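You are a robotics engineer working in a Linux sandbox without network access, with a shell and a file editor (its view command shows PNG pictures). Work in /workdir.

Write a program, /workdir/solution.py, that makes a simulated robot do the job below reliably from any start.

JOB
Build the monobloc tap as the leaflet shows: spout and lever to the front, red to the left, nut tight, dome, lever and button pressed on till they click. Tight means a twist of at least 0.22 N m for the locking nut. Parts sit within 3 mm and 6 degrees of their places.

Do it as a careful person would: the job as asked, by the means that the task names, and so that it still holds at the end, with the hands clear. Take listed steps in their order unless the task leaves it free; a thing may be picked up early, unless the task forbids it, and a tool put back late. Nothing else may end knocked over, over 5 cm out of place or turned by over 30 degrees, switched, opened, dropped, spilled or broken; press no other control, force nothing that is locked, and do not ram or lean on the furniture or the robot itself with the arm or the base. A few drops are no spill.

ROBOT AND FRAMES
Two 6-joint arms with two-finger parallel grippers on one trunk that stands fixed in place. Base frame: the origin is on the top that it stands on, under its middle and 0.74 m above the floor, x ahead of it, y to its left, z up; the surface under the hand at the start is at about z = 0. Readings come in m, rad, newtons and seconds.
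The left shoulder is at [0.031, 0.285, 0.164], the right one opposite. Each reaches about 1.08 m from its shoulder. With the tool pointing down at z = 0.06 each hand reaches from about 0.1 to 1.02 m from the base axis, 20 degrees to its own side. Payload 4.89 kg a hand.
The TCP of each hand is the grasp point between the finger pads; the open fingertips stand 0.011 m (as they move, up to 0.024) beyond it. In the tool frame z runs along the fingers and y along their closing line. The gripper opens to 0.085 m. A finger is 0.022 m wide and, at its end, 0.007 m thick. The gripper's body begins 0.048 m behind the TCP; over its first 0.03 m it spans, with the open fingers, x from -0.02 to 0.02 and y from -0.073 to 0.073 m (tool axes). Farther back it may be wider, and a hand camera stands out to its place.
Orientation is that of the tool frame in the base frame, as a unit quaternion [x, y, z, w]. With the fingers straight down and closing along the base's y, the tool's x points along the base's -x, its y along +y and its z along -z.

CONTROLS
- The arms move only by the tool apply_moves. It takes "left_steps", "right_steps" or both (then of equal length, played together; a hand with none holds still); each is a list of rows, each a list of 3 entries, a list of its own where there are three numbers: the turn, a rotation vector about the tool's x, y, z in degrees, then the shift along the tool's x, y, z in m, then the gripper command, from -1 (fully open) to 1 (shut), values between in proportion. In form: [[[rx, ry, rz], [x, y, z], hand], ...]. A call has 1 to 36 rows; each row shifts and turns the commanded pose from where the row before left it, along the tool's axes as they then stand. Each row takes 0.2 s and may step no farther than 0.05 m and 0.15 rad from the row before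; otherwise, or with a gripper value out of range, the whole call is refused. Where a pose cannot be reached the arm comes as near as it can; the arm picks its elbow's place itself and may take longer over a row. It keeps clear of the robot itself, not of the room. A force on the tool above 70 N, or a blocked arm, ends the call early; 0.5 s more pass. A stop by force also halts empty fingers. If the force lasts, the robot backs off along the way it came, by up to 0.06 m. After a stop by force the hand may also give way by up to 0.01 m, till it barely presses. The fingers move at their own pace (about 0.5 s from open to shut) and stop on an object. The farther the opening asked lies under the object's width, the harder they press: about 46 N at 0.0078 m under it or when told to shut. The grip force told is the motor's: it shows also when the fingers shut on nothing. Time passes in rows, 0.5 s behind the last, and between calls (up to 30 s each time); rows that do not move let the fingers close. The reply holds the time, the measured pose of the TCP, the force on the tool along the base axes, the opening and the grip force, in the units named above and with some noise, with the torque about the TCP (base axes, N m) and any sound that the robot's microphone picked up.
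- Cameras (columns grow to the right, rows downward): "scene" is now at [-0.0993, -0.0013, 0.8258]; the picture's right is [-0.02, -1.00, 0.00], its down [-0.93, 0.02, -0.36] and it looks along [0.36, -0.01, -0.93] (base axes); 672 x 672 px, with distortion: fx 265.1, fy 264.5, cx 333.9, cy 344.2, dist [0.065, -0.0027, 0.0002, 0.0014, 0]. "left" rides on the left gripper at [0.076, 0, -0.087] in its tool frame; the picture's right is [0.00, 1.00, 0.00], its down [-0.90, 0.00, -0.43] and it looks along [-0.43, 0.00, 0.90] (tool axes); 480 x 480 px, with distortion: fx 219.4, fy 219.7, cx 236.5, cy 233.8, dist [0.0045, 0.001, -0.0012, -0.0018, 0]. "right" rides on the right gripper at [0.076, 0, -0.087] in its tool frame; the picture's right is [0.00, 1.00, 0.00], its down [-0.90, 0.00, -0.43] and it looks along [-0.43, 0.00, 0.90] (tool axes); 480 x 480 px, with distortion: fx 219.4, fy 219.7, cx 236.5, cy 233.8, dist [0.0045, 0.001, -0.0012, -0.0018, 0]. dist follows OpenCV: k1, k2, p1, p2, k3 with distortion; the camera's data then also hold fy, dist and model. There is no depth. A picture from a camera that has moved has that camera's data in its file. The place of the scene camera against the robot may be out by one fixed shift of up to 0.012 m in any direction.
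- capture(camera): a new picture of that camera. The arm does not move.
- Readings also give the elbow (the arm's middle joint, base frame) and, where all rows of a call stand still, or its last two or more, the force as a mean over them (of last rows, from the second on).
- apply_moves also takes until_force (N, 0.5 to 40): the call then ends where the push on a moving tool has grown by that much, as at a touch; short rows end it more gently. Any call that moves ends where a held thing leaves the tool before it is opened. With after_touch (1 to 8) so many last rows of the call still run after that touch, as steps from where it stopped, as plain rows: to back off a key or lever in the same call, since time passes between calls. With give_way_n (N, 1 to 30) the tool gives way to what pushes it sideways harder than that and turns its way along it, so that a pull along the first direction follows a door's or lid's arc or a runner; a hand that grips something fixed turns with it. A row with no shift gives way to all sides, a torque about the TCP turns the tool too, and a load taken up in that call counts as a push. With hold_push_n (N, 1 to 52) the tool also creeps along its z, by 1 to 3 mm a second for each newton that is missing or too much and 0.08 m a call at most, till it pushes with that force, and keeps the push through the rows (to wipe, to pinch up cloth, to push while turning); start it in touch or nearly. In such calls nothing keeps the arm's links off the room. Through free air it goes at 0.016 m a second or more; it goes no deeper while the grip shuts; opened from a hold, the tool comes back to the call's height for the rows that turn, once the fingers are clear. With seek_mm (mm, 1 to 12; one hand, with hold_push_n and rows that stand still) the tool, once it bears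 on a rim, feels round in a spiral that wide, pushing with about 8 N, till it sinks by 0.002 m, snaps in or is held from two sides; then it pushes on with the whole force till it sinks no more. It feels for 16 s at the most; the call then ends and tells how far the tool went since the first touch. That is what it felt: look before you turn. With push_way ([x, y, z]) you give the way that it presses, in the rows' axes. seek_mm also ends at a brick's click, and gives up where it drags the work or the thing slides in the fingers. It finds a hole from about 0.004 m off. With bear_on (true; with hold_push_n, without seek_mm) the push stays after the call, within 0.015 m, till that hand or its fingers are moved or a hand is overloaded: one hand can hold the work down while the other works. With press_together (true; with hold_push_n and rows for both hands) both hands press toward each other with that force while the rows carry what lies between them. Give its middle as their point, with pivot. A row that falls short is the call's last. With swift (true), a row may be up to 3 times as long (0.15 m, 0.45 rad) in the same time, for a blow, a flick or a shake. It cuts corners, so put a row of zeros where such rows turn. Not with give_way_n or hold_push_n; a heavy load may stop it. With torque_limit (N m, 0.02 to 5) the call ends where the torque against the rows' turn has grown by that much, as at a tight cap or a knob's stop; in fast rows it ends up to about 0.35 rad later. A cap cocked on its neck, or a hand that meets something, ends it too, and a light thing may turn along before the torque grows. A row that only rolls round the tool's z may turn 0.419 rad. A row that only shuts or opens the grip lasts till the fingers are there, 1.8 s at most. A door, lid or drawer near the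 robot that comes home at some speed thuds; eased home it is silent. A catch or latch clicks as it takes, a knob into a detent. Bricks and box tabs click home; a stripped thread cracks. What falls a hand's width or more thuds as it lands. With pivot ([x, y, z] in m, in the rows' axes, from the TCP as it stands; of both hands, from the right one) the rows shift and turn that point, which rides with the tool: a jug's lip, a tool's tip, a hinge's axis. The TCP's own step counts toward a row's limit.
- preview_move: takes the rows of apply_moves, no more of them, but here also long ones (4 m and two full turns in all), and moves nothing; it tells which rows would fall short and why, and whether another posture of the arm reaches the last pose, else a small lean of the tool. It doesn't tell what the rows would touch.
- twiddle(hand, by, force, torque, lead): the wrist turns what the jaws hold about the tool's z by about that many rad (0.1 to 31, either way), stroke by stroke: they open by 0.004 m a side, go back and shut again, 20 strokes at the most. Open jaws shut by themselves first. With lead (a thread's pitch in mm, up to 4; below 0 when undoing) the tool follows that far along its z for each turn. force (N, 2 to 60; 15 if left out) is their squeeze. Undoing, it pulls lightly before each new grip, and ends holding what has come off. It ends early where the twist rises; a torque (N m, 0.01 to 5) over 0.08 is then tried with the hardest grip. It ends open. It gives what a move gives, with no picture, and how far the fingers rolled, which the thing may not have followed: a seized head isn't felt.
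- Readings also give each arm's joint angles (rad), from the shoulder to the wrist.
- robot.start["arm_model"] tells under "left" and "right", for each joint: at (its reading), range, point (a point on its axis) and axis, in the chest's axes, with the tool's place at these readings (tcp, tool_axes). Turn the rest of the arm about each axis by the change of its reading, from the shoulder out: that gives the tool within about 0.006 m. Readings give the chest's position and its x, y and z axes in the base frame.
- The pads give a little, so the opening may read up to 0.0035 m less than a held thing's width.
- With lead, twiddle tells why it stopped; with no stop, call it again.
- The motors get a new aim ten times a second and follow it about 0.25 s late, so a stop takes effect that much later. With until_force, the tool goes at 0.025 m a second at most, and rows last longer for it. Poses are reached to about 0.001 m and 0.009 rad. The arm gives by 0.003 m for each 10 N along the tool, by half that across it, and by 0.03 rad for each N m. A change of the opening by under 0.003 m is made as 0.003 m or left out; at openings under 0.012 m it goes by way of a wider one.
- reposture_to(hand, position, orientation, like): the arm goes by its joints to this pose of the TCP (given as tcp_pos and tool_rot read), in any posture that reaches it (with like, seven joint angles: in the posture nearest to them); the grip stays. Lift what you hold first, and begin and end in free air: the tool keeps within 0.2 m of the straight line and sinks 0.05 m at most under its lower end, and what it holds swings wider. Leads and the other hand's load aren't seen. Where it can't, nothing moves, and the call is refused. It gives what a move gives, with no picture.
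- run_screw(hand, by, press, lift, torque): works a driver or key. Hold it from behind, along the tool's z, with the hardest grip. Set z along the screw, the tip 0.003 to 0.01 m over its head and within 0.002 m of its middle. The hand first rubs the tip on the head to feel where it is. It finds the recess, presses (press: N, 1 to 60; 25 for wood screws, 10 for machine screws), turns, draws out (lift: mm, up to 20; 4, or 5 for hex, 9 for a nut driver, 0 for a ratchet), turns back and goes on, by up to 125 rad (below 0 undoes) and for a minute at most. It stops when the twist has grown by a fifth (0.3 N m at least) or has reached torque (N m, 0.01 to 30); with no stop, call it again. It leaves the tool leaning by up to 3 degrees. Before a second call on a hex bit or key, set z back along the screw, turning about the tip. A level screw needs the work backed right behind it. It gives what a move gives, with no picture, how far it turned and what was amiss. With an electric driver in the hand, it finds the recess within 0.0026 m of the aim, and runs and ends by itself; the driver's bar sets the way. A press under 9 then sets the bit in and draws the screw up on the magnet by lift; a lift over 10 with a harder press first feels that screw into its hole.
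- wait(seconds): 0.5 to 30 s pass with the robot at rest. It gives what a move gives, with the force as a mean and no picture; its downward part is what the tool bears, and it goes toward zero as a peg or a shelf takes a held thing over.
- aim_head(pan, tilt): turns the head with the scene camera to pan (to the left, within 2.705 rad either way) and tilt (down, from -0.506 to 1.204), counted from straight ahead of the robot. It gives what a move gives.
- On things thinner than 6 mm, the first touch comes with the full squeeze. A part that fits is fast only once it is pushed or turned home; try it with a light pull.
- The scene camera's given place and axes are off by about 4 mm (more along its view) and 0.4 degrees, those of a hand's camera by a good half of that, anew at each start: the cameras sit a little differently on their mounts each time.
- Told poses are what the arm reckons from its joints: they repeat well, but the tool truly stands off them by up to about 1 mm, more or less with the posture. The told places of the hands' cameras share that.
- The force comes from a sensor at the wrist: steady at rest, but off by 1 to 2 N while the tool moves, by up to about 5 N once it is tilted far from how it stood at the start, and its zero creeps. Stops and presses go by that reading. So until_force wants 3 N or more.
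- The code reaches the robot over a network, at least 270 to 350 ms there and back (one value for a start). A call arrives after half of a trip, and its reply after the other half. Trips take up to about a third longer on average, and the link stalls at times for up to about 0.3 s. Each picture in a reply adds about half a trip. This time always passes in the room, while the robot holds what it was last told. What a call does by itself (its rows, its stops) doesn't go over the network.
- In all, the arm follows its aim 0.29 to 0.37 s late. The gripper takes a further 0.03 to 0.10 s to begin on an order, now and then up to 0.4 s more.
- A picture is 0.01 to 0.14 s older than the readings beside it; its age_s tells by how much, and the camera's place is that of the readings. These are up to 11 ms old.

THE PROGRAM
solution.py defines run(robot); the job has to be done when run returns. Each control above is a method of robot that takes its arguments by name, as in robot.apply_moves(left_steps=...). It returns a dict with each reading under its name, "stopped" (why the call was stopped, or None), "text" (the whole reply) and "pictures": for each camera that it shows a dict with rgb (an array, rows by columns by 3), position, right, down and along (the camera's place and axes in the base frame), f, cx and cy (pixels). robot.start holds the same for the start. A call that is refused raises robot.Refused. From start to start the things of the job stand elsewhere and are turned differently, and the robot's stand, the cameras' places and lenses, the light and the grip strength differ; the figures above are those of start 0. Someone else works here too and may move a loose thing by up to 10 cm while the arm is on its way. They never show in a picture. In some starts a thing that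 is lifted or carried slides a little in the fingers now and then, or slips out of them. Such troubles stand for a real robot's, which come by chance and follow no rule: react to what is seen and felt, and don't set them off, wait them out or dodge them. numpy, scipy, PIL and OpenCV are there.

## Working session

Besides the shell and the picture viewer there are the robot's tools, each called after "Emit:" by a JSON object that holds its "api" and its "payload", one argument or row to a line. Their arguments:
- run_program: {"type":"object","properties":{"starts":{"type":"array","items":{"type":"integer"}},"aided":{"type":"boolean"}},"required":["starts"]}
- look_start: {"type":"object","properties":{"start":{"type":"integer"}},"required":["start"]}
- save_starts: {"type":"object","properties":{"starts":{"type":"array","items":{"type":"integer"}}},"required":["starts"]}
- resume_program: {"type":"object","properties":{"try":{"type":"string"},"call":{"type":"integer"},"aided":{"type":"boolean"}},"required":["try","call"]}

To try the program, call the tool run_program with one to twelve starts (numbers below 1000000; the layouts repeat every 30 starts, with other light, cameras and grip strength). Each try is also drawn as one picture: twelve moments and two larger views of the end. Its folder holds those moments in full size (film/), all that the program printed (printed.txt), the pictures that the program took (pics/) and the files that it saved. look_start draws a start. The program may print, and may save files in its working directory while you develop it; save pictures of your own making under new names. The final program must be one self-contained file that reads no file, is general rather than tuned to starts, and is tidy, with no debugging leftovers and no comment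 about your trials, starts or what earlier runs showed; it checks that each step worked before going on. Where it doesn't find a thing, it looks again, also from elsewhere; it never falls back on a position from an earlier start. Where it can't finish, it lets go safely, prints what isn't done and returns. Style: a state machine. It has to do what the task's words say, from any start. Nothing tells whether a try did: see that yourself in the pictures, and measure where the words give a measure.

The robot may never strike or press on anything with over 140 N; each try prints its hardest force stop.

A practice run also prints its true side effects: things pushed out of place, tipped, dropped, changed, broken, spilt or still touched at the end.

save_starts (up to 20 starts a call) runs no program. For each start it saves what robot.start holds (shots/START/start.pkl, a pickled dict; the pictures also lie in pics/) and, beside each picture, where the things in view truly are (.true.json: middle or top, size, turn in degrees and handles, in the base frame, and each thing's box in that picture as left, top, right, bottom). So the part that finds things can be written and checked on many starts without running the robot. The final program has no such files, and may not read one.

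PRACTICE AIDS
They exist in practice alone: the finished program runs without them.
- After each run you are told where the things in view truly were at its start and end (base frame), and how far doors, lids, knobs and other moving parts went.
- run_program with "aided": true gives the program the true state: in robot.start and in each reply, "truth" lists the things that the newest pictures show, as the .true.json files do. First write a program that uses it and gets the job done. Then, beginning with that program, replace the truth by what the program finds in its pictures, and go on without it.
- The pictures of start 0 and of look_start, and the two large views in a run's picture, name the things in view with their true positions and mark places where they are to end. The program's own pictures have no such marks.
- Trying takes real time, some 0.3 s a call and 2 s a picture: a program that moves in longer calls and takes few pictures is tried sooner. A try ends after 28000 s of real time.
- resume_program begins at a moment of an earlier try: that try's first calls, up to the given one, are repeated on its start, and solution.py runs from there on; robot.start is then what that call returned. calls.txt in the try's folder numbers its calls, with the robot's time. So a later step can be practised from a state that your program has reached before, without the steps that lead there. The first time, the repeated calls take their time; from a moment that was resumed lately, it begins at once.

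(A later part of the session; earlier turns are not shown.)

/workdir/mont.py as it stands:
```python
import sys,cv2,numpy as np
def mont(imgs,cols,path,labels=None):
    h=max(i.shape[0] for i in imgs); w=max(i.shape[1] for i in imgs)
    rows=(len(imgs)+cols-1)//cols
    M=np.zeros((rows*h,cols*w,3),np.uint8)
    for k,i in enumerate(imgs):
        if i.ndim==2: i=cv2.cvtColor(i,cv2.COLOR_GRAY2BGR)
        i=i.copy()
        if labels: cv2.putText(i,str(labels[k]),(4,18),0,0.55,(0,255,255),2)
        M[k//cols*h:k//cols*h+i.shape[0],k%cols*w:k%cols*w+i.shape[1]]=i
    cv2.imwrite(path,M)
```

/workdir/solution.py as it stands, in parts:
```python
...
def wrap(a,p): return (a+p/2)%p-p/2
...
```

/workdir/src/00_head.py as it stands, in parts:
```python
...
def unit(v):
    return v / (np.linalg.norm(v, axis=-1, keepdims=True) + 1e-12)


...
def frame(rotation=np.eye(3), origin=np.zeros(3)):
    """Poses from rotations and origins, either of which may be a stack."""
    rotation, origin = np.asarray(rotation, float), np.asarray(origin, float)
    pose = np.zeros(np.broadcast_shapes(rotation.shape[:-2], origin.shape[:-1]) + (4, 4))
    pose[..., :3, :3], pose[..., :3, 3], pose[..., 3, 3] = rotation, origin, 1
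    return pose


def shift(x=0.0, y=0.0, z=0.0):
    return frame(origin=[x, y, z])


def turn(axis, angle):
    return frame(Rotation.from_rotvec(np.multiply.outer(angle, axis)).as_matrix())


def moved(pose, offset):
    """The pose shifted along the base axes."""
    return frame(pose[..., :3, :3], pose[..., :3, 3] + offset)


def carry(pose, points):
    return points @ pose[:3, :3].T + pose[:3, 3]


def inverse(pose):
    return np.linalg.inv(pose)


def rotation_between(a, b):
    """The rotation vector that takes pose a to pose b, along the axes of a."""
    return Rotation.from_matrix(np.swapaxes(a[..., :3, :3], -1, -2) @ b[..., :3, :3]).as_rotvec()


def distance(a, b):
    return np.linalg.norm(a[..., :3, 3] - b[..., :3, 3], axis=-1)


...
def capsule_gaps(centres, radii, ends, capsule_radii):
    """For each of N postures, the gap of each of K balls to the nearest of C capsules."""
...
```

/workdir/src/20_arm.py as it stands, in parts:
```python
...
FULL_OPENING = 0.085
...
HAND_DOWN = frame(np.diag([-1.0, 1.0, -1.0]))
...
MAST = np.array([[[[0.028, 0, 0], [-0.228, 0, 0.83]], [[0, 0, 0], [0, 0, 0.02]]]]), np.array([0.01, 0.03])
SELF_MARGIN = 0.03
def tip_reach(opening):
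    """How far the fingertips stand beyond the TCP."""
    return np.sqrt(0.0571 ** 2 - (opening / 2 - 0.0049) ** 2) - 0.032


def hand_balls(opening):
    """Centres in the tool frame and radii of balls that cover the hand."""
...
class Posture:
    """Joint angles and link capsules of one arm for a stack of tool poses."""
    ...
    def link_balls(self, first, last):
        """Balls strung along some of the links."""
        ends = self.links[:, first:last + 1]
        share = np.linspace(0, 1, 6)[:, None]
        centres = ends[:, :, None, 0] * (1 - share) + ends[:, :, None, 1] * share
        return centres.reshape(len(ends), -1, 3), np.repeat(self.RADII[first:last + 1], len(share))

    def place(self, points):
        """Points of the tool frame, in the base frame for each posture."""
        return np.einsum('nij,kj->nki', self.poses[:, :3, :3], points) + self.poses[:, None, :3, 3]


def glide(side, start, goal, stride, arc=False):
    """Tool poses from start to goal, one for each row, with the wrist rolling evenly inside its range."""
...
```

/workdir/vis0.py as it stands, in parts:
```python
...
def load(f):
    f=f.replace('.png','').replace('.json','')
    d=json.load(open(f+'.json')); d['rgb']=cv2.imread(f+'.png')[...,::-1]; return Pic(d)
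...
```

```bash
cd /workdir && python3 - <<'E'
s=open('src/20_arm.py').read()
s=s.replace("""    return np.sqrt(0.0571 ** 2 - (opening / 2 - 0.0049) ** 2) - 0.032
""","""    return np.interp(opening / MM, [0, 18, 35, 50, 57, 70, 85], [24.1, 24.3, 23.3, 21.0, 19.6, 16.2, 11.0]) * MM
""")
open('src/20_arm.py','w').write(s)
E
cat > src/10_shapes.py <<'E'
# ---------------------------------------------------------------- shapes (given in millimetres)

CHROME, WHITE, BRASS, BLUE, RED, WOOD, PLAIN = range(7)
ROUND = np.arange(48) * 2 * np.pi / 48


def loop(radius, z, corners=0, angles=ROUND):
    """A level circle, or a regular polygon around it with a flat toward +x."""
    if corners:
        radius = radius / np.cos(wrap(angles, 2 * np.pi / corners))
    return np.column_stack([radius * np.cos(angles), radius * np.sin(angles), z + 0 * angles])


def lathe(*profile):
    """Loops along a profile that runs outward at the bottom, then upward and inward."""
    return np.array([loop(*point) for point in profile])


def box(x, y, z):
    corners = np.array([[x[0], y[0]], [x[1], y[0]], [x[1], y[1]], [x[0], y[1]]], float)
    middle = 0 * corners + corners.mean(axis=0)
    return np.array([np.column_stack([outline, np.full(4, height)])
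                     for outline, height in ((middle, z[0]), (corners, z[0]), (corners, z[1]), (middle, z[1]))])


def disc(radius, centre):
    return lathe((radius, 0), (0, 0))[:, ::2] + centre


def pipe(radius, path):
    """A round pipe along a path in the x-z plane, shut at its far end."""
    path = np.array([[x, 0, z] for x, z in path], float)
    normals = np.cross(unit(np.gradient(path, axis=0)), -Y)
    cos, sin = np.cos(ROUND[::2, None]), np.sin(ROUND[::2, None])
    loops = [centre + radius * (cos * normal + sin * Y) for centre, normal in zip(path, normals)]
    return np.array(loops + [0 * loops[-1] + path[-1]])


def scatter(quads, count):
    """Points spread evenly over quadrilaterals, and the one that each lies on."""
    area = np.linalg.norm(np.cross(quads[:, 2] - quads[:, 0], quads[:, 3] - quads[:, 1]), axis=1)
    index = np.searchsorted(np.cumsum(area), (np.arange(count) + 0.5) / count * area.sum())
    u, v = (np.arange(count)[:, None] * [0.754878, 0.56984] % 1).T[:, :, None]
    q = quads[index]
    return (q[:, 0] * (1 - u) + q[:, 1] * u) * (1 - v) + (q[:, 3] * (1 - u) + q[:, 2] * u) * v, index


class Shape:
    """A thing's surface, from lofts: each a stack of loops with the colours of the bands between them."""

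    def __init__(self, *lofts, spacing=3 * MM):
        quads, colours, edges = [], [], []
        for loops, colour in lofts:
            loops = loops * MM
            after = np.roll(loops, -1, axis=1)
            index = sum(map(len, quads)) + np.arange(loops[1:, :, 0].size).reshape(len(loops) - 1, -1)
            quads.append(np.stack([loops[:-1], after[:-1], after[1:], loops[1:]], axis=2).reshape(-1, 4, 3))
            colours.append(np.broadcast_to(np.reshape(colour, (len(colour), -1)) if np.ndim(colour) else colour,
                                           index.shape).ravel())
            closed = np.allclose(loops[0], loops[-1])
            edges += [(loops[1:-1], after[1:-1], index[:-1], index[1:]),
                      (loops[:-1], loops[1:], np.roll(index, 1, axis=1), index),
                      (loops[:1], after[:1], index[-1:] if closed else index[:1], index[:1])]
        self.quads, colours = np.concatenate(quads), np.concatenate(colours)
        self.normals = unit(np.cross(self.quads[:, 2] - self.quads[:, 0], self.quads[:, 3] - self.quads[:, 1]) / MM ** 2)
        self.low, self.high = self.quads.min(axis=(0, 1)), self.quads.max(axis=(0, 1))
        self.middle = (self.low + self.high) / 2
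        self.radius = np.linalg.norm(self.quads - self.middle, axis=-1).max()

        start, end = (np.concatenate([edge[k].reshape(-1, 3) for edge in edges]) for k in (0, 1))
        faces = np.column_stack([np.concatenate([edge[k].ravel() for edge in edges]) for k in (2, 3)])
        pieces = np.ceil(np.linalg.norm(end - start, axis=1) / (1.3 * spacing) - 0.05).astype(int)
        edge = np.repeat(np.arange(len(pieces)), pieces)
        share = (np.arange(len(edge)) - np.repeat(np.cumsum(pieces) - pieces, pieces) + 0.5) / pieces[edge]
        self.edge_points = start[edge] + share[:, None] * (end - start)[edge]
        self.edge_steps = (end - start)[edge] / pieces[edge, None]
        a, b = faces[edge].T
        self.edge_normals = self.normals[a], self.normals[b]
        self.edge_sharp = (dot(*self.edge_normals) < np.cos(28 * DEG)) | (colours[a] != colours[b]) | (a == b)

        area = np.linalg.norm(np.cross(self.quads[:, 2] - self.quads[:, 0], self.quads[:, 3] - self.quads[:, 1]), axis=1)
        self.skin = np.vstack([scatter(self.quads, int(area.sum() / 2 / spacing ** 2))[0], self.edge_points[self.edge_sharp]])
        self.spots, index = scatter(self.quads, 400)
        self.spot_normals, self.spot_colours = self.normals[index], colours[index]

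    def hides(self, eye, points):
        """Which points this shape hides from an eye; both are given in the shape's frame."""
        facing = dot(self.normals, eye - self.quads[:, 0]) > 0
        corners, normals, rays = self.quads[facing] - eye, self.normals[facing], points - eye
        walls = np.cross(corners, np.roll(corners, -1, axis=1))
        through = (walls @ rays.T <= 1e-12).all(axis=1)
        return (through & (normals @ rays.T < dot(normals, corners[:, 0])[:, None] - 0.25 * MM)).any(axis=0)

    def outline(self, eye):
        """Points, directions and lengths of the edges and contours that an eye sees."""
        rays = unit(eye - self.edge_points)
        one, other = (dot(normals, rays) > 0 for normals in self.edge_normals)
        seen = np.flatnonzero((one != other) | (self.edge_sharp & one))
        seen = seen[~self.hides(eye, self.edge_points[seen])]
        contour = np.cross(self.edge_normals[0][seen] + self.edge_normals[1][seen], rays[seen])
        directions = unit(np.where(self.edge_sharp[seen, None], self.edge_steps[seen], contour))
        lengths = np.abs(dot(self.edge_steps[seen], np.cross(rays[seen], np.cross(directions, rays[seen]))))
        return self.edge_points[seen], directions, lengths

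    def face(self, eye):
        """Points and colours of the surface that an eye sees, and how squarely it sees them."""
        facing = dot(self.spot_normals, unit(eye - self.spots))
        seen = np.flatnonzero(facing > 0.2)
        seen = seen[~self.hides(eye, self.spots[seen])]
        return self.spots[seen], self.spot_colours[seen], facing[seen]


E
cat > src/15_models.py <<'E'
def cartridge_shape():
    foot = lathe((0, 0), (17.5, 0), (17.5, 6))
    foot[..., 0] = np.minimum(foot[..., 0], 11)
    body = lathe((17.5, 6), (17.5, 34), (11, 34), (11, 48), (4.5, 48, 4), (4.5, 66, 4), (0, 66))
    return Shape((np.vstack([foot, body]), [BLUE] * 5 + [WHITE] * 4))


def lever_shape():
    hub = lathe((0, 12), (16, 12), (16, 0), (20, 0), (20, 22), (17.5, 26), (4.5, 26), (4.5, 30), (0, 30))
    handle = box((-93, -14), (-7, 7), (-3.5, 3.5))
    handle[..., 2] += 18 - handle[..., 0] * 0.155
    return Shape((hub, CHROME), (handle, CHROME))


def spout_shape():
    bend = np.linspace(-25, 90, 9) * DEG
    path = [(-24, 25), (-60, 41.5), (-100, 60), *zip(-146 - 20 * np.sin(bend), 62 + 20 * np.cos(bend)), (-166, 52)]
    return Shape((lathe((21.5, 0), (25.5, 0), (25.5, 50), (21.5, 50), (21.5, 0)), CHROME), (pipe(10.3, path), CHROME))


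BASE_RING = Shape((lathe((21.5, 0), (28.5, 0), (28.5, 7), (25.5, 10), (21.5, 10), (21.5, 0)), CHROME))
BEARING_RING = Shape((lathe((21.5, 0), (25.5, 0), (25.5, 8), (21.5, 8), (21.5, 0)), WHITE))
SPOUT = spout_shape()
CARTRIDGE = cartridge_shape()
NUT = Shape((lathe((21.5, 0), (23.5, 0), (23.5, 15), (16, 15, 6), (16, 26, 6), (11.5, 26), (11.5, 13), (21.5, 13),
                   (21.5, 0)), BRASS))
DOME = Shape((lathe((24.5, 0), (26.5, 0), (26.5, 24), (25.5, 29), (22.5, 35), (20.5, 35), (23.5, 29), (24.5, 24),
                    (24.5, 0)), CHROME))
LEVER = lever_shape()
BUTTON = Shape((lathe((0, 5), (4.5, 5), (4.5, 0), (9, 0), (9, 9), (0, 9)), [np.where(ROUND < np.pi - 0.01, RED, BLUE)]),
               spacing=1.5 * MM)
BLOCK = Shape((box((-55, 55), (-75, 75), (0, 38)), [PLAIN, PLAIN, WHITE]),
              (disc(5.5, (-35, 52, 38.2)), RED), (disc(5.5, (-35, -52, 38.2)), BLUE),
              (lathe((21, 38), (21, 131.5), (19.5, 133), (18, 133), (18, 100), (0, 100)), BRASS))
REST = Shape((box((-113, 113), (-36, 36), (0, 9)), WOOD), (box((-101, -71), (-15, 15), (9, 61)), WOOD),
             (lathe((17.5, 9), (17.5, 25), (0, 25)) + (80, 0, 0), WOOD), spacing=5 * MM)
CARTON = Shape((box((-65, 65), (-150, 150), (0, 70)), WOOD), spacing=10 * MM)
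LEAFLET = Shape((box((0, 2), (-210, 210), (0, 300)) @ turn(Y, 28 * DEG)[:3, :3].T, WHITE), spacing=10 * MM)


E
cat > src/30_view.py <<'E'
# ---------------------------------------------------------------- pictures

class View:
    """One picture, with the pose of its camera (x right, y down, z along the view)."""

    def __init__(self, picture, mount=np.eye(4)):
        axes = Rotation.from_matrix(np.column_stack([picture[k] for k in ('right', 'down', 'along')]))
        self.told = frame(axes.as_matrix(), picture['position'])
        self.pose = self.told @ mount
        self.focus = np.array([picture['f'], picture.get('fy', picture['f'])])
        self.centre = np.array([picture['cx'], picture['cy']])
        self.lens = np.array(picture.get('dist', np.zeros(5)), float)
        self.rgb = np.ascontiguousarray(picture['rgb'], np.float32)

    @property
    def eye(self):
        return self.pose[:3, 3]

    def pixels(self, points):
        """Where points of the base frame show."""
        local = (points - self.eye) @ self.pose[:3, :3]
        x, y = np.clip(np.moveaxis(local[..., :2] / np.maximum(local[..., 2:], 1e-3), -1, 0), -2.5, 2.5)
        k1, k2, p1, p2, k3 = self.lens
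        r2 = x * x + y * y
        gain = 1 + r2 * (k1 + r2 * (k2 + r2 * k3))
        return np.stack([x * gain + 2 * p1 * x * y + p2 * (r2 + 2 * x * x),
                         y * gain + 2 * p2 * x * y + p1 * (r2 + 2 * y * y)], axis=-1) * self.focus + self.centre


E
cat > src/50_hand.py <<'E'
# ---------------------------------------------------------------- moving a hand

CAMERA = frame(np.array([[0, -0.9034, -0.4287], [1, 0, 0], [0, -0.4287, 0.9034]]), [0.076, 0, -0.087])
TRAVEL_MARGIN = 0.018


class Trouble(Exception):
    """A step went wrong and has to be taken anew."""


@dataclass(eq=False)
class Thing:
    shape: Shape
    pose: np.ndarray


class Hand:
    """One arm with its gripper and camera; it keeps clear of the things that are known on the bench."""

    def __init__(self, robot, name, bench):
        self.robot, self.name, self.bench = robot, name, bench
        self.side = 1 if name == 'left' else -1
        self.other = None
        self.mount = np.eye(4)
        self.opening = FULL_OPENING
        self.load = None
        self.read(robot.start)
        self.aim = self.pose

    def read(self, reply):
        def reading(key):
            return np.array(reply[f'{self.name}_{key}'], float)

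        self.pose = frame(Rotation.from_quat(reading('tool_rot')).as_matrix(), reading('tcp_pos'))
        self.force, self.width = reading('force'), float(reading('gripper_width'))
        self.stop, self.heard = reply.get('stopped') or '', reply.get('heard') or ''

    def body_gaps(self, posture, opening):
        """Room to spare between this arm and the robot itself; negative where a pose is out of reach."""
        points, radii = hand_balls(opening)
        hand, wrist, arm = (posture.place(points), radii), posture.link_balls(6, 8), posture.link_balls(3, 5)
        other = Posture(-self.side, self.other.pose)
        points, radii = hand_balls(FULL_OPENING)
        tool = np.stack([other.place(points)] * 2, axis=2)
        fixed = (np.concatenate([MAST[0], other.links, tool[:, radii > 0.012]], axis=1),
                 np.concatenate([MAST[1], Posture.RADII + 0.015, radii[radii > 0.012] + 0.03]))
        gaps = [capsule_gaps(*hand, posture.links[:, :6], Posture.RADII[:6]),
                capsule_gaps(*wrist, posture.links[:, :4], Posture.RADII[:4] + 0.01),
                capsule_gaps(*hand, *fixed), capsule_gaps(*wrist, *fixed) - 0.01, capsule_gaps(*arm, *fixed) - 0.01]
        return np.where(posture.reachable, np.hstack(gaps).min(axis=1) - SELF_MARGIN, -1)

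    def bench_gaps(self, posture, opening, load=None, without=()):
        """How far the arm and its load stay from the things on the bench."""
        points, radii = hand_balls(opening)
        if load:
            skin = carry(load.pose, load.shape.skin[::len(load.shape.skin) // 120 + 1])
            points, radii = np.vstack([points, skin]), np.concatenate([radii, np.zeros(len(skin))])
        links, link_radii = posture.link_balls(4, 8)
        centres = np.concatenate([posture.place(points), links], axis=1)
        radii = np.concatenate([radii, link_radii + 0.01])
        gaps = (centres[..., 2] - radii)[:, radii > 0.012].min(axis=1)
        things = [carry(thing.pose, thing.shape.skin) for thing in self.bench if thing not in without]
        if things:
            nearest = cKDTree(np.vstack(things)).query(centres, distance_upper_bound=0.12)[0]
            gaps = np.minimum(gaps, (nearest - radii).min(axis=1))
        return gaps

    def rows(self, path):
        path = np.concatenate([[self.aim], path])
        turns = rotation_between(path[:-1], path[1:]) / DEG
        shifts = (inverse(path[:-1]) @ path[1:])[:, :3, 3]
        command = float(np.clip(1 - 2 * self.opening / FULL_OPENING, -1, 1))
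        return [[rotation.tolist(), offset.tolist(), command] for rotation, offset in zip(turns, shifts)]

    def allowed(self, path):
        """Whether the robot can follow a path; where it passes near itself, the robot is asked."""
        spare = self.body_gaps(Posture(self.side, path), self.width).min()
        if spare < -0.01 or spare > 0.02:
            return spare > 0
        rows = self.rows(path[np.unique(np.linspace(0, len(path) - 1, 36).astype(int))])
        return f'{self.name} hand would fall short' not in self.robot.preview_move(**{f'{self.name}_steps': rows})

    def follow(self, path, **options):
        """Moves through the poses of a path, a row for each; True if a force that was asked for ended it."""
        for first in range(0, len(path), 36):
            piece, before = np.array(path[first:first + 36]), self.aim
            self.read(self.robot.apply_moves(**{f'{self.name}_steps': self.rows(piece)}, **options))
            self.aim = piece[-1]
            if 'as was asked' in self.stop and 'until_force' in options:
                way = unit(piece[-1, :3, 3] - before[:3, 3])
                self.aim = moved(before, way * dot(way, self.pose[:3, 3] - before[:3, 3]))
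                return True
            if self.stop or 'hold_push_n' in options or distance(self.aim, self.pose) > 0.02:
                self.aim = self.pose
            if 'left the tool' in self.stop:
                self.load = None
                raise Trouble('the part slipped out of the fingers')
            if self.stop and not options:
                raise Trouble(f'the {self.name} arm was stopped: {self.stop}')
        return False

    def slide(self, offset, stride=0.025, **options):
        """Moves straight by an offset along the base axes."""
        rows = int(np.linalg.norm(offset) / stride) + 1
        return self.follow(moved(self.aim, np.arange(1, rows + 1)[:, None] / rows * offset), **options)

    def feel(self, offset, force):
        """Moves slowly by an offset; True if it met that force on the way."""
        return self.slide(offset, 0.005 if np.linalg.norm(offset) > 0.02 else 0.002, until_force=force)

    def grip(self, opening):
        self.opening = min(opening, FULL_OPENING)
        self.follow([self.aim] * 2)

    def route(self, goal):
        """The lowest path to a pose that keeps clear of everything, or None."""
        ends = Posture(self.side, np.array([self.aim, goal]))
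        margins = np.minimum(self.bench_gaps(ends, self.width, self.load) - 0.003, TRAVEL_MARGIN)
        lowest = min(self.aim[2, 3], goal[2, 3])
        for height, arc in itertools.product(np.arange(lowest, max(lowest + 0.01, 0.46), 0.04), (False, True)):
            corners = [self.aim, *(moved(end, UP * max(height - end[2, 3], 0)) for end in ends.poses), goal]
            legs = [Posture(self.side, glide(self.side, a, b, 0.015, arc)) for a, b in zip(corners, corners[1:])]
            if all(leg.reachable.all() and self.bench_gaps(leg, self.width, self.load).min() >= margin
                   for leg, margin in zip(legs, (margins[0], margins.min(), margins[1]))):
                legs = [glide(self.side, a, b, 0.025 if self.load else 0.045, arc)
                        for a, b in zip(corners, corners[1:]) if not np.allclose(a, b)] or [goal[None]]
                path = np.concatenate([np.concatenate([leg, leg[-1:]]) for leg in legs])[:-1]
                if self.allowed(path):
                    return path
        return None

    def go(self, goal):
        path = self.route(goal)
        if path is None:
            raise Trouble(f'the {self.name} arm has no free way')
        self.follow(path)

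    def settle(self, goal, tolerance=0.35 * MM):
        """Takes out what is left between the measured pose and a goal."""
        for _ in range(4):
            offset, rotation = goal[:3, 3] - self.pose[:3, 3], rotation_between(self.pose, goal)
            if np.linalg.norm(offset) < tolerance and np.linalg.norm(rotation) < 0.008:
                return
            gain = 0.7 if np.linalg.norm(offset) < 2 * MM else 1.0
            aim = moved(self.aim @ turn(rotation, 0.6), gain * offset)
            self.follow(glide(self.side, self.aim, aim, 0.02))

    def look(self):
        return View(self.robot.capture(camera=self.name)['pictures'][self.name], self.mount)


E
cat > build.py <<'E'
import glob,sys
parts=[open(f).read() for f in sorted(glob.glob('/workdir/src/*.py'))]
txt=''.join(parts).rstrip()+'\n'
open('/workdir/core.py','w').write(txt)
for f in sys.argv[1:]: txt+='\n\n'+open(f).read()
open('/workdir/solution.py','w').write(txt)
E
cat > dev/collect.py <<'E'
SH={'chrome base ring':BASE_RING,'bearing ring':BEARING_RING,'swivel spout':SPOUT,'tap cartridge':CARTRIDGE,'locking nut':NUT,'chrome dome':DOME,'tap lever':LEVER,'red and blue button':BUTTON,'spout rest':REST,'mixer tap carton':CARTON,'leaflet':LEAFLET}
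def tpose(t):
    sh=SH[t['name']]; R=turn(UP,(t['yaw']+90)*DEG)
    if t['name']=='leaflet': return moved(R,t['centre'])@shift(-0.096,0,-0.133)
    if t['name']=='swivel spout': R=R@turn(Y,-t['tilt']*DEG)
    return moved(R,t['centre'])@frame(origin=-sh.middle)
def look_pose(hand,target,dist,avoid=None,rng=None):
    yaw,pitch,off=[a.ravel() for a in np.meshgrid(np.arange(-150,181,30)*DEG,np.array([0,12,25,-12])*DEG,np.array([0,12,25])*DEG)]
    R=turn(UP,yaw)@turn(Y,pitch)@HAND_DOWN
    ray=(R@turn(Y,off-25*DEG))[:,:3,2]
    T=moved(R,target-dist*ray-R[:,:3,:3]@CAMERA[:3,3])
    P=Posture(hand.side,T)
    ok=(hand.body_gaps(P,0.085)>0)&(hand.bench_gaps(P,0.085)>0.025)&(T[:,2,3]>0.06)&(ray[:,2]<-0.85)
    cost=np.abs(P.roll-Posture(hand.side,hand.aim).roll)*0.3+rng.random(len(T))
    if avoid is not None: cost+=3*np.maximum(0,ray@avoid-0.9)*10
    for i in np.argsort(cost):
        if ok[i] and hand.route(T[i]) is not None: return T[i],ray[i]
    return None,None
def run(robot):
    import time
    bench=[]; L,R=Hand(robot,'left',bench),Hand(robot,'right',bench); L.other,R.other=R,L
    rng=np.random.default_rng(int(abs(L.pose[0,3])*1e4))
    T={}
    def note(o):
        for t in o['truth']: T[t['name'],tuple(np.round(t['centre'][:2],1)) if t['name']=='bearing ring' else 0]=t
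    note(robot.start)
    bench.append(Thing(LEAFLET,tpose(T['leaflet',0])))
    sc=View(robot.start['pictures']['scene'])
    park=lambda h: moved(turn(UP,0)@HAND_DOWN,[0.36,h.side*0.56,0.36])
    def cap(h,label):
        o=robot.capture(camera=h.name); note(o); print('PIC',label,h.name,h.width,o['time_s'])
    for h in (L,R): h.go(park(h))
    o=robot.capture(camera='scene'); note(o); print('PIC scene scene 0',o['time_s'])
    for h in (L,R):
        for x,y in ((0.47,0.24),(0.26,0.19)):
            h.go(moved(HAND_DOWN,[x,h.side*y,0.31])); cap(h,'survey')
        h.go(park(h))
    gx,gy=np.meshgrid(np.arange(.15,.55,.003),np.arange(-.3,.15,.003)); G=np.stack([gx,gy,0*gx+0.039],-1)
    uv=sc.pixels(G).astype(np.float32); im=cv2.remap(sc.rgb,uv[...,0],uv[...,1],1)
    uv=sc.pixels(G+[0,0,0.08]).astype(np.float32); im2=cv2.remap(sc.rgb,uv[...,0],uv[...,1],1)
    br=lambda im:((im[...,0]>1.05*im[...,1])&(im[...,1]>1.9*im[...,2])).astype(np.float32)
    wh=((im.max(2)-im.min(2))<0.16*im.max(2)).astype(np.float32)
    s=cv2.blur(br(im2),(11,11))+cv2.blur(br(im),(11,11))*0.5+cv2.blur(wh,(35,49))
    tap=G.reshape(-1,3)[s.argmax()]*[1,1,0]; print('TAP',tap)
    bench.clear(); bench+= [Thing(SH[t['name']],tpose(t)) for t in T.values()]+[Thing(BLOCK,frame(origin=tap))]
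    for h in (L,R):
        t0=time.process_time()
        for yaw in (0,80,-80):
            G=moved(turn(UP,(yaw-h.side*35)*DEG)@HAND_DOWN,tap+[0,0,0.2])
            try: h.go(G); cap(h,'block')
            except Trouble as e: print(e)
        for t in list(T.values()):
            if t['name'] in('leaflet','spout rest','mixer tap carton') or (t['centre'][1]>-0.08)!=(h is L): continue
            ray=None
            for d in (0.24,0.17):
                G,ray=look_pose(h,np.array(t['centre']),d+(0.06 if 'spout' in t['name'] else 0),ray,rng)
                if G is None: print('no look',t); continue
                h.go(G); cap(h,t['name'].replace(' ','_'))
                if distance(h.pose,G)>0.003: print('off',distance(h.pose,G))
        h.go(park(h)); print('cpu',time.process_time()-t0)
E
python3 build.py dev/collect.py && python3 -c "
import time;t=time.time()
from core import *
print(time.time()-t)
for n in 'BASE_RING BEARING_RING SPOUT CARTRIDGE NUT DOME LEVER BUTTON BLOCK REST CARTON LEAFLET'.split():
    s=globals()[n]; t=time.time(); o=s.outline(np.array([0.1,0.05,0.25])); f=s.face(np.array([0.1,0.05,0.25])); print(n,len(s.quads),len(s.edge_points),len(s.skin),len(o[0]),len(f[0]),round(time.time()-t,4),s.low,s.high)
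"
```

```text
0.8543572425842285
BASE_RING 240 720 796 193 168 0.0011 [-0.0285 -0.0285  0.    ] [0.0285 0.0285 0.01  ]
BEARING_RING 192 576 585 148 153 0.0005 [-0.0255 -0.0255  0.    ] [0.0255 0.0255 0.008 ]
SPOUT 504 3120 3309 267 134 0.0051 [-0.1763 -0.0255  0.    ] [0.0255     0.0255     0.09223513]
CARTRIDGE 432 1832 1212 255 122 0.0016 [-0.0175 -0.0175  0.    ] [0.0175 0.0175 0.066 ]
NUT 384 1488 1375 217 112 0.001 [-0.0235 -0.0235  0.    ] [0.0235 0.0235 0.026 ]
DOME 384 1536 1504 172 127 0.0011 [-0.0265 -0.0265  0.    ] [0.0265 0.0265 0.035 ]
LEVER 396 1732 1598 263 124 0.0016 [-0.093 -0.02   0.   ] [0.02     0.02     0.035915]
BUTTON 240 1104 744 96 142 0.0005 [-0.009 -0.009  0.   ] [0.009 0.009 0.009]
BLOCK 300 2808 8429 432 90 0.0034 [-0.055 -0.075  0.   ] [0.055 0.075 0.133]
REST 120 836 2310 253 151 0.0005 [-0.113 -0.036  0.   ] [0.113 0.036 0.061]
CARTON 12 264 1542 104 113 0.0007 [-0.065 -0.15   0.   ] [0.065 0.15  0.07 ]
LEAFLET 12 368 2780 114 64 0.0004 [ 0.         -0.21       -0.00093894] [0.14260736 0.21       0.26488428]
```

Emit:
{"api": "run_program", "payload": {
  "starts": [0,1,3,10],
  "aided": true
}}

```text
start 0: the program crashed; ended at 7 s after 3 calls; force stops 0; side effects: none; picture: runs/015_start0/film.png
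truly, at the start (base frame, m): chrome base ring middle [0.322, 0.32, 0.005], turned 58.0 degrees; bearing ring middle [0.137, 0.09, 0.004], turned 45.0 degrees; bearing ring middle [0.165, 0.187, 0.004], turned -154.0 degrees; swivel spout middle [0.33, -0.343, 0.056], turned -90.0 degrees; tap cartridge middle [0.208, -0.151, 0.033], turned 4.0 degrees; locking nut middle [0.338, 0.074, 0.013], turned -61.0 degrees; chrome dome middle [0.494, 0.193, 0.018], turned -175.0 degrees; tap lever middle [0.457, -0.457, 0.018], turned -66.0 degrees; red and blue button middle [0.174, -0.374, 0.005], turned -59.0 degrees; leaflet middle [0.599, -0.102, 0.133], turned -82.0 degrees
truly, at the end (base frame, m): chrome base ring middle [0.322, 0.32, 0.005], turned 58.0 degrees; bearing ring middle [0.137, 0.09, 0.004], turned 45.0 degrees; bearing ring middle [0.165, 0.187, 0.004], turned -154.0 degrees; swivel spout middle [0.33, -0.343, 0.056], turned -90.0 degrees; tap cartridge middle [0.208, -0.151, 0.033], turned 4.0 degrees; locking nut middle [0.338, 0.074, 0.013], turned -61.0 degrees; chrome dome middle [0.494, 0.193, 0.018], turned -175.0 degrees; tap lever middle [0.457, -0.457, 0.018], turned -66.0 degrees; red and blue button middle [0.174, -0.374, 0.005], turned -59.0 degrees; spout rest middle [0.329, -0.343, 0.031], turned -90.0 degrees; mixer tap carton middle [0.655, -0.565, 0.035], turned -93.0 degrees
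Traceback (most recent call last):
  File "solution.py", line 560, in run
    o=robot.capture(camera='scene'); note(o); print('PIC scene scene 0',o['time_s'])
                                                                        ~^^^^^^^^^^
KeyError: 'time_s'

start 1: the program crashed; ended at 6 s after 3 calls; force stops 0; side effects: none; picture: runs/015_start1/film.png
truly, at the start (base frame, m): chrome base ring middle [0.468, 0.045, 0.005], turned 41.0 degrees; bearing ring middle [0.215, -0.065, 0.004], turned 100.0 degrees; bearing ring middle [0.167, 0.246, 0.004], turned 146.0 degrees; swivel spout middle [0.393, -0.186, 0.056], turned -100.0 degrees; tap cartridge middle [0.492, 0.164, 0.033], turned 153.0 degrees; locking nut middle [0.325, 0.077, 0.013], turned -113.0 degrees; chrome dome middle [0.329, 0.334, 0.018], turned -108.0 degrees; tap lever middle [0.492, -0.375, 0.018], turned 53.0 degrees; red and blue button middle [0.274, -0.327, 0.005], turned -3.0 degrees; leaflet middle [0.642, -0.028, 0.133], turned -94.0 degrees; spout rest middle [0.392, -0.186, 0.031], turned -100.0 degrees; mixer tap carton middle [0.655, -0.465, 0.035], turned -93.0 degrees
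truly, at the end (base frame, m): chrome base ring middle [0.468, 0.045, 0.005], turned 41.0 degrees; bearing ring middle [0.215, -0.065, 0.004], turned 100.0 degrees; bearing ring middle [0.167, 0.246, 0.004], turned 146.0 degrees; swivel spout middle [0.393, -0.186, 0.056], turned -100.0 degrees; tap cartridge middle [0.492, 0.164, 0.033], turned 153.0 degrees; locking nut middle [0.325, 0.077, 0.013], turned -113.0 degrees; chrome dome middle [0.329, 0.334, 0.018], turned -108.0 degrees; tap lever middle [0.492, -0.375, 0.018], turned 53.0 degrees; red and blue button middle [0.274, -0.327, 0.005], turned -3.0 degrees; mixer tap carton middle [0.655, -0.465, 0.035], turned -93.0 degrees
Traceback (most recent call last):
  File "solution.py", line 560, in run
    o=robot.capture(camera='scene'); note(o); print('PIC scene scene 0',o['time_s'])
                                                                        ~^^^^^^^^^^
KeyError: 'time_s'

start 3: the program crashed; ended at 6 s after 3 calls; force stops 0; side effects: none; picture: runs/015_start3/film.png
truly, at the start (base frame, m): chrome base ring middle [0.362, 0.127, 0.005], turned -136.0 degrees; bearing ring middle [0.407, 0.277, 0.004], turned -154.0 degrees; bearing ring middle [0.189, -0.026, 0.004], turned -168.0 degrees; swivel spout middle [0.333, -0.191, 0.028], turned 27.0 degrees; tap cartridge middle [0.37, -0.018, 0.033], turned -164.0 degrees; locking nut middle [0.319, 0.269, 0.013], turned -72.0 degrees; chrome dome middle [0.297, 0.39, 0.018], turned 180.0 degrees; tap lever middle [0.395, -0.344, 0.018], turned -116.0 degrees; red and blue button middle [0.113, -0.168, 0.005], turned 2.0 degrees; leaflet middle [0.564, 0.015, 0.133], turned -90.0 degrees; mixer tap carton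 middle [0.555, -0.415, 0.035], turned -93.0 degrees; spout rest middle [0.313, -0.185, 0.031], turned -90.0 degrees
truly, at the end (base frame, m): chrome base ring middle [0.362, 0.127, 0.005], turned -136.0 degrees; bearing ring middle [0.407, 0.277, 0.004], turned -154.0 degrees; bearing ring middle [0.189, -0.026, 0.004], turned -168.0 degrees; swivel spout middle [0.333, -0.191, 0.028], turned 27.0 degrees; tap cartridge middle [0.37, -0.018, 0.033], turned -164.0 degrees; locking nut middle [0.319, 0.269, 0.013], turned -72.0 degrees; chrome dome middle [0.297, 0.39, 0.018], turned 180.0 degrees; tap lever middle [0.395, -0.344, 0.018], turned -116.0 degrees; red and blue button middle [0.113, -0.168, 0.005], turned 2.0 degrees; mixer tap carton middle [0.555, -0.415, 0.035], turned -93.0 degrees; switch grid carton middle [0.555, -0.805, 0.045], turned -85.0 degrees
Traceback (most recent call last):
  File "solution.py", line 560, in run
    o=robot.capture(camera='scene'); note(o); print('PIC scene scene 0',o['time_s'])
                                                                        ~^^^^^^^^^^
KeyError: 'time_s'

start 10: the program crashed; ended at 6 s after 3 calls; force stops 0; side effects: none; picture: runs/015_start10/film.png
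truly, at the start (base frame, m): chrome base ring middle [0.282, 0.087, 0.005], turned -151.0 degrees; bearing ring middle [0.243, 0.525, 0.004], turned 129.0 degrees; bearing ring middle [0.476, 0.249, 0.004], turned -128.0 degrees; swivel spout middle [0.334, -0.091, 0.056], turned -91.0 degrees; tap cartridge middle [0.186, 0.04, 0.033], turned 7.0 degrees; locking nut middle [0.379, 0.278, 0.013], turned -127.0 degrees; chrome dome middle [0.514, 0.335, 0.018], turned -93.0 degrees; tap lever middle [0.405, -0.18, 0.018], turned -97.0 degrees; red and blue button middle [0.443, -0.259, 0.005], turned -173.0 degrees; leaflet middle [0.658, 0.031, 0.133], turned -88.0 degrees; mixer tap carton middle [0.655, -0.365, 0.035], turned -93.0 degrees; spout rest middle [0.333, -0.091, 0.031], turned -91.0 degrees
truly, at the end (base frame, m): chrome base ring middle [0.282, 0.087, 0.005], turned -151.0 degrees; bearing ring middle [0.243, 0.525, 0.004], turned 129.0 degrees; bearing ring middle [0.476, 0.249, 0.004], turned -128.0 degrees; swivel spout middle [0.334, -0.091, 0.056], turned -91.0 degrees; tap cartridge middle [0.186, 0.04, 0.033], turned 7.0 degrees; locking nut middle [0.379, 0.278, 0.013], turned -127.0 degrees; chrome dome middle [0.514, 0.335, 0.018], turned -93.0 degrees; tap lever middle [0.405, -0.18, 0.018], turned -97.0 degrees; red and blue button middle [0.443, -0.259, 0.005], turned -173.0 degrees; hood switch module middle [0.32, -0.829, 0.02], turned -88.0 degrees
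Traceback (most recent call last):
  File "solution.py", line 560, in run
    o=robot.capture(camera='scene'); note(o); print('PIC scene scene 0',o['time_s'])
                                                                        ~^^^^^^^^^^
KeyError: 'time_s'
```

```bash
cd /workdir && sed -i "s/,o\['time_s'\])/)/g" dev/collect.py && python3 - <<'E'
s=open('/workdir/dev/collect.py').read()
s=s.replace("for t in o['truth']: T[","for t in [t for t in o['truth'] if t['name'] in SH]: T[")
s=s.replace("    for h in (L,R):\n        t0","    import json; json.dump(list(T.values()),open('things.json','w'))\n    for h in (L,R):\n        t0")
open('/workdir/dev/collect.py','w').write(s)
E
python3 build.py dev/collect.py
```

```text
(no output)
```

Emit:
{"api": "run_program", "payload": {
  "starts": [0,1,3],
  "aided": true
}}

```text
start 0: the program ran to its end; ended at 129 s after 77 calls; force stops 0; side effects: none; picture: runs/016_start0/film.png
truly, at the start (base frame, m): chrome base ring middle [0.322, 0.32, 0.005], turned 58.0 degrees; bearing ring middle [0.137, 0.09, 0.004], turned 45.0 degrees; bearing ring middle [0.165, 0.187, 0.004], turned -154.0 degrees; swivel spout middle [0.33, -0.343, 0.056], turned -90.0 degrees; tap cartridge middle [0.208, -0.151, 0.033], turned 4.0 degrees; locking nut middle [0.338, 0.074, 0.013], turned -61.0 degrees; chrome dome middle [0.494, 0.193, 0.018], turned -175.0 degrees; tap lever middle [0.457, -0.457, 0.018], turned -66.0 degrees; red and blue button middle [0.174, -0.374, 0.005], turned -59.0 degrees; leaflet middle [0.599, -0.102, 0.133], turned -82.0 degrees
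truly, at the end (base frame, m): chrome base ring middle [0.322, 0.32, 0.005], turned 58.0 degrees; bearing ring middle [0.137, 0.09, 0.004], turned 45.0 degrees; bearing ring middle [0.165, 0.187, 0.004], turned -154.0 degrees; swivel spout middle [0.33, -0.343, 0.056], turned -90.0 degrees; tap cartridge middle [0.208, -0.151, 0.033], turned 4.0 degrees; locking nut middle [0.338, 0.074, 0.013], turned -61.0 degrees; chrome dome middle [0.494, 0.193, 0.018], turned -175.0 degrees; tap lever middle [0.457, -0.457, 0.018], turned -66.0 degrees; red and blue button middle [0.174, -0.374, 0.005], turned -59.0 degrees; spout rest middle [0.329, -0.343, 0.031], turned -90.0 degrees; mixer tap carton middle [0.655, -0.565, 0.035], turned -93.0 degrees
PIC scene scene 0
PIC survey left 0.0851
PIC survey left 0.0851
PIC survey right 0.0851
PIC survey right 0.0851
TAP [ 0.381 -0.147  0.   ]
PIC block left 0.0851
PIC block left 0.0851
PIC block left 0.0851
PIC chrome_base_ring left 0.0851
PIC chrome_base_ring left 0.0851
PIC bearing_ring left 0.0851
PIC bearing_ring left 0.0851
PIC bearing_ring left 0.0851
PIC bearing_ring left 0.0851
PIC locking_nut left 0.0851
PIC locking_nut left 0.0851
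PIC chrome_dome left 0.0851
PIC chrome_dome left 0.0851
cpu 2.477670741
PIC block right 0.0851
PIC block right 0.0851
PIC block right 0.0851
PIC swivel_spout right 0.0851
PIC swivel_spout right 0.0851
PIC tap_cartridge right 0.0851
PIC tap_cartridge right 0.0851
PIC tap_lever right 0.0851
PIC tap_lever right 0.0851
PIC red_and_blue_button right 0.0851
no look {'name': 'red and blue button', 'centre': [0.174, -0.374, 0.005], 'size': [0.018, 0.018, 0.009], 'yaw': -59.0, 'tilt': 0, 'foot_top_z': [0.0, 0.009]}
cpu 3.1403129960000005

start 1: the program ran to its end; ended at 124 s after 69 calls; force stops 0; side effects: none; picture: runs/016_start1/film.png
truly, at the start (base frame, m): chrome base ring middle [0.468, 0.045, 0.005], turned 41.0 degrees; bearing ring middle [0.215, -0.065, 0.004], turned 100.0 degrees; bearing ring middle [0.167, 0.246, 0.004], turned 146.0 degrees; swivel spout middle [0.393, -0.186, 0.056], turned -100.0 degrees; tap cartridge middle [0.492, 0.164, 0.033], turned 153.0 degrees; locking nut middle [0.325, 0.077, 0.013], turned -113.0 degrees; chrome dome middle [0.329, 0.334, 0.018], turned -108.0 degrees; tap lever middle [0.492, -0.375, 0.018], turned 53.0 degrees; red and blue button middle [0.274, -0.327, 0.005], turned -3.0 degrees; leaflet middle [0.642, -0.028, 0.133], turned -94.0 degrees; spout rest middle [0.392, -0.186, 0.031], turned -100.0 degrees; mixer tap carton middle [0.655, -0.465, 0.035], turned -93.0 degrees
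truly, at the end (base frame, m): chrome base ring middle [0.468, 0.045, 0.005], turned 41.0 degrees; bearing ring middle [0.215, -0.065, 0.004], turned 100.0 degrees; bearing ring middle [0.167, 0.246, 0.004], turned 146.0 degrees; swivel spout middle [0.393, -0.186, 0.056], turned -100.0 degrees; tap cartridge middle [0.492, 0.164, 0.033], turned 153.0 degrees; locking nut middle [0.325, 0.077, 0.013], turned -113.0 degrees; chrome dome middle [0.329, 0.334, 0.018], turned -108.0 degrees; tap lever middle [0.492, -0.375, 0.018], turned 53.0 degrees; red and blue button middle [0.274, -0.327, 0.005], turned -3.0 degrees; mixer tap carton middle [0.655, -0.465, 0.035], turned -93.0 degrees
PIC scene scene 0
PIC survey left 0.0853
PIC survey left 0.0853
PIC survey right 0.0853
PIC survey right 0.0853
TAP [ 0.39  -0.024  0.   ]
PIC block left 0.0853
PIC block left 0.0853
PIC block left 0.0853
PIC chrome_base_ring left 0.0853
PIC chrome_base_ring left 0.0853
PIC bearing_ring left 0.0853
PIC bearing_ring left 0.0853
PIC bearing_ring left 0.0853
PIC bearing_ring left 0.0853
PIC tap_cartridge left 0.0853
PIC tap_cartridge left 0.0853
PIC locking_nut left 0.0853
PIC locking_nut left 0.0853
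PIC chrome_dome left 0.0853
PIC chrome_dome left 0.0853
cpu 2.8789767270000004
PIC block right 0.0853
PIC block right 0.0853
PIC block right 0.0853
PIC swivel_spout right 0.0853
PIC swivel_spout right 0.0853
PIC tap_lever right 0.0853
PIC tap_lever right 0.0853
PIC red_and_blue_button right 0.0853
PIC red_and_blue_button right 0.0853
cpu 1.3998662410000002

start 3: the program ran to its end; ended at 122 s after 67 calls; force stops 0; side effects: none; picture: runs/016_start3/film.png
truly, at the start (base frame, m): chrome base ring middle [0.362, 0.127, 0.005], turned -136.0 degrees; bearing ring middle [0.407, 0.277, 0.004], turned -154.0 degrees; bearing ring middle [0.189, -0.026, 0.004], turned -168.0 degrees; swivel spout middle [0.333, -0.191, 0.028], turned 27.0 degrees; tap cartridge middle [0.37, -0.018, 0.033], turned -164.0 degrees; locking nut middle [0.319, 0.269, 0.013], turned -72.0 degrees; chrome dome middle [0.297, 0.39, 0.018], turned 180.0 degrees; tap lever middle [0.395, -0.344, 0.018], turned -116.0 degrees; red and blue button middle [0.113, -0.168, 0.005], turned 2.0 degrees; leaflet middle [0.564, 0.015, 0.133], turned -90.0 degrees; mixer tap carton middle [0.555, -0.415, 0.035], turned -93.0 degrees; spout rest middle [0.313, -0.185, 0.031], turned -90.0 degrees
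truly, at the end (base frame, m): chrome base ring middle [0.362, 0.127, 0.005], turned -136.0 degrees; bearing ring middle [0.407, 0.277, 0.004], turned -154.0 degrees; bearing ring middle [0.189, -0.026, 0.004], turned -168.0 degrees; swivel spout middle [0.333, -0.191, 0.028], turned 27.0 degrees; tap cartridge middle [0.37, -0.018, 0.033], turned -164.0 degrees; locking nut middle [0.319, 0.269, 0.013], turned -72.0 degrees; chrome dome middle [0.297, 0.39, 0.018], turned 180.0 degrees; tap lever middle [0.395, -0.344, 0.018], turned -116.0 degrees; red and blue button middle [0.113, -0.168, 0.005], turned 2.0 degrees; mixer tap carton middle [0.555, -0.415, 0.035], turned -93.0 degrees; switch grid carton middle [0.555, -0.805, 0.045], turned -85.0 degrees
PIC scene scene 0
PIC survey left 0.0851
PIC survey left 0.0851
PIC survey right 0.0851
PIC survey right 0.0851
TAP [0.288 0.021 0.   ]
PIC block left 0.0851
PIC block left 0.0851
PIC block left 0.0851
PIC chrome_base_ring left 0.0851
PIC chrome_base_ring left 0.0851
PIC bearing_ring left 0.0851
PIC bearing_ring left 0.0851
PIC bearing_ring left 0.0851
PIC bearing_ring left 0.0851
PIC tap_cartridge left 0.0851
PIC tap_cartridge left 0.0851
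PIC locking_nut left 0.0851
PIC locking_nut left 0.0851
PIC chrome_dome left 0.0851
PIC chrome_dome left 0.0851
cpu 3.901124918
PIC block right 0.0851
PIC block right 0.0851
PIC block right 0.0851
PIC swivel_spout right 0.0851
PIC swivel_spout right 0.0851
PIC tap_lever right 0.0851
PIC tap_lever right 0.0851
PIC red_and_blue_button right 0.0851
PIC red_and_blue_button right 0.0851
cpu 1.6664049609999996
```

```bash
cd /workdir; ls runs/016_start0 runs/016_start0/pics | tr '\n' ' '; cat runs/016_start0/printed.txt
```

```text
runs/016_start0: calls.txt film film.png pics printed.txt solution.py things.json  runs/016_start0/pics: 000_left.json 000_left.png 000_right.json 000_right.png 000_scene.json 000_scene.png 004_scene.json 004_scene.png 006_left.json 006_left.png 009_left.json 009_left.png 013_right.json 013_right.png 015_right.json 015_right.png 020_left.json 020_left.png 022_left.json 022_left.png 026_left.json 026_left.png 028_left.json 028_left.png 031_left.json 031_left.png 033_left.json 033_left.png 036_left.json 036_left.png 038_left.json 038_left.png 041_left.json 041_left.png 043_left.json 043_left.png 046_left.json 046_left.png 048_left.json 048_left.png 051_left.json 051_left.png 055_right.json 055_right.png 057_right.json 057_right.png 060_right.json 060_right.png 062_right.json 062_right.png 065_right.json 065_right.png 067_right.json 067_right.png 070_right.json 070_right.png 073_right.json 073_right.png 075_right.json 075_right.png 077_right.json 077_right.png PIC scene scene 0
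PIC survey left 0.0851
PIC survey left 0.0851
PIC survey right 0.0851
PIC survey right 0.0851
TAP [ 0.381 -0.147  0.   ]
PIC block left 0.0851
PIC block left 0.0851
PIC block left 0.0851
PIC chrome_base_ring left 0.0851
PIC chrome_base_ring left 0.0851
PIC bearing_ring left 0.0851
PIC bearing_ring left 0.0851
PIC bearing_ring left 0.0851
PIC bearing_ring left 0.0851
PIC locking_nut left 0.0851
PIC locking_nut left 0.0851
PIC chrome_dome left 0.0851
PIC chrome_dome left 0.0851
cpu 2.477670741
PIC block right 0.0851
PIC block right 0.0851
PIC block right 0.0851
PIC swivel_spout right 0.0851
PIC swivel_spout right 0.0851
PIC tap_cartridge right 0.0851
PIC tap_cartridge right 0.0851
PIC tap_lever right 0.0851
PIC tap_lever right 0.0851
PIC red_and_blue_button right 0.0851
no look {'name': 'red and blue button', 'centre': [0.174, -0.374, 0.005], 'size': [0.018, 0.018, 0.009], 'yaw': -59.0, 'tilt': 0, 'foot_top_z': [0.0, 0.009]}
cpu 3.1403129960000005
```

```bash
cd /workdir
python3 - <<'E'
from vis0 import *
fs=sorted(glob.glob('runs/016_start1/pics/*.png'))[4:]
ims=[cv2.imread(f) for f in fs]
mont(ims[:16],4,'v/a.png',[f.split('/')[-1] for f in fs[:16]])
E
```

```text
(no output)
```

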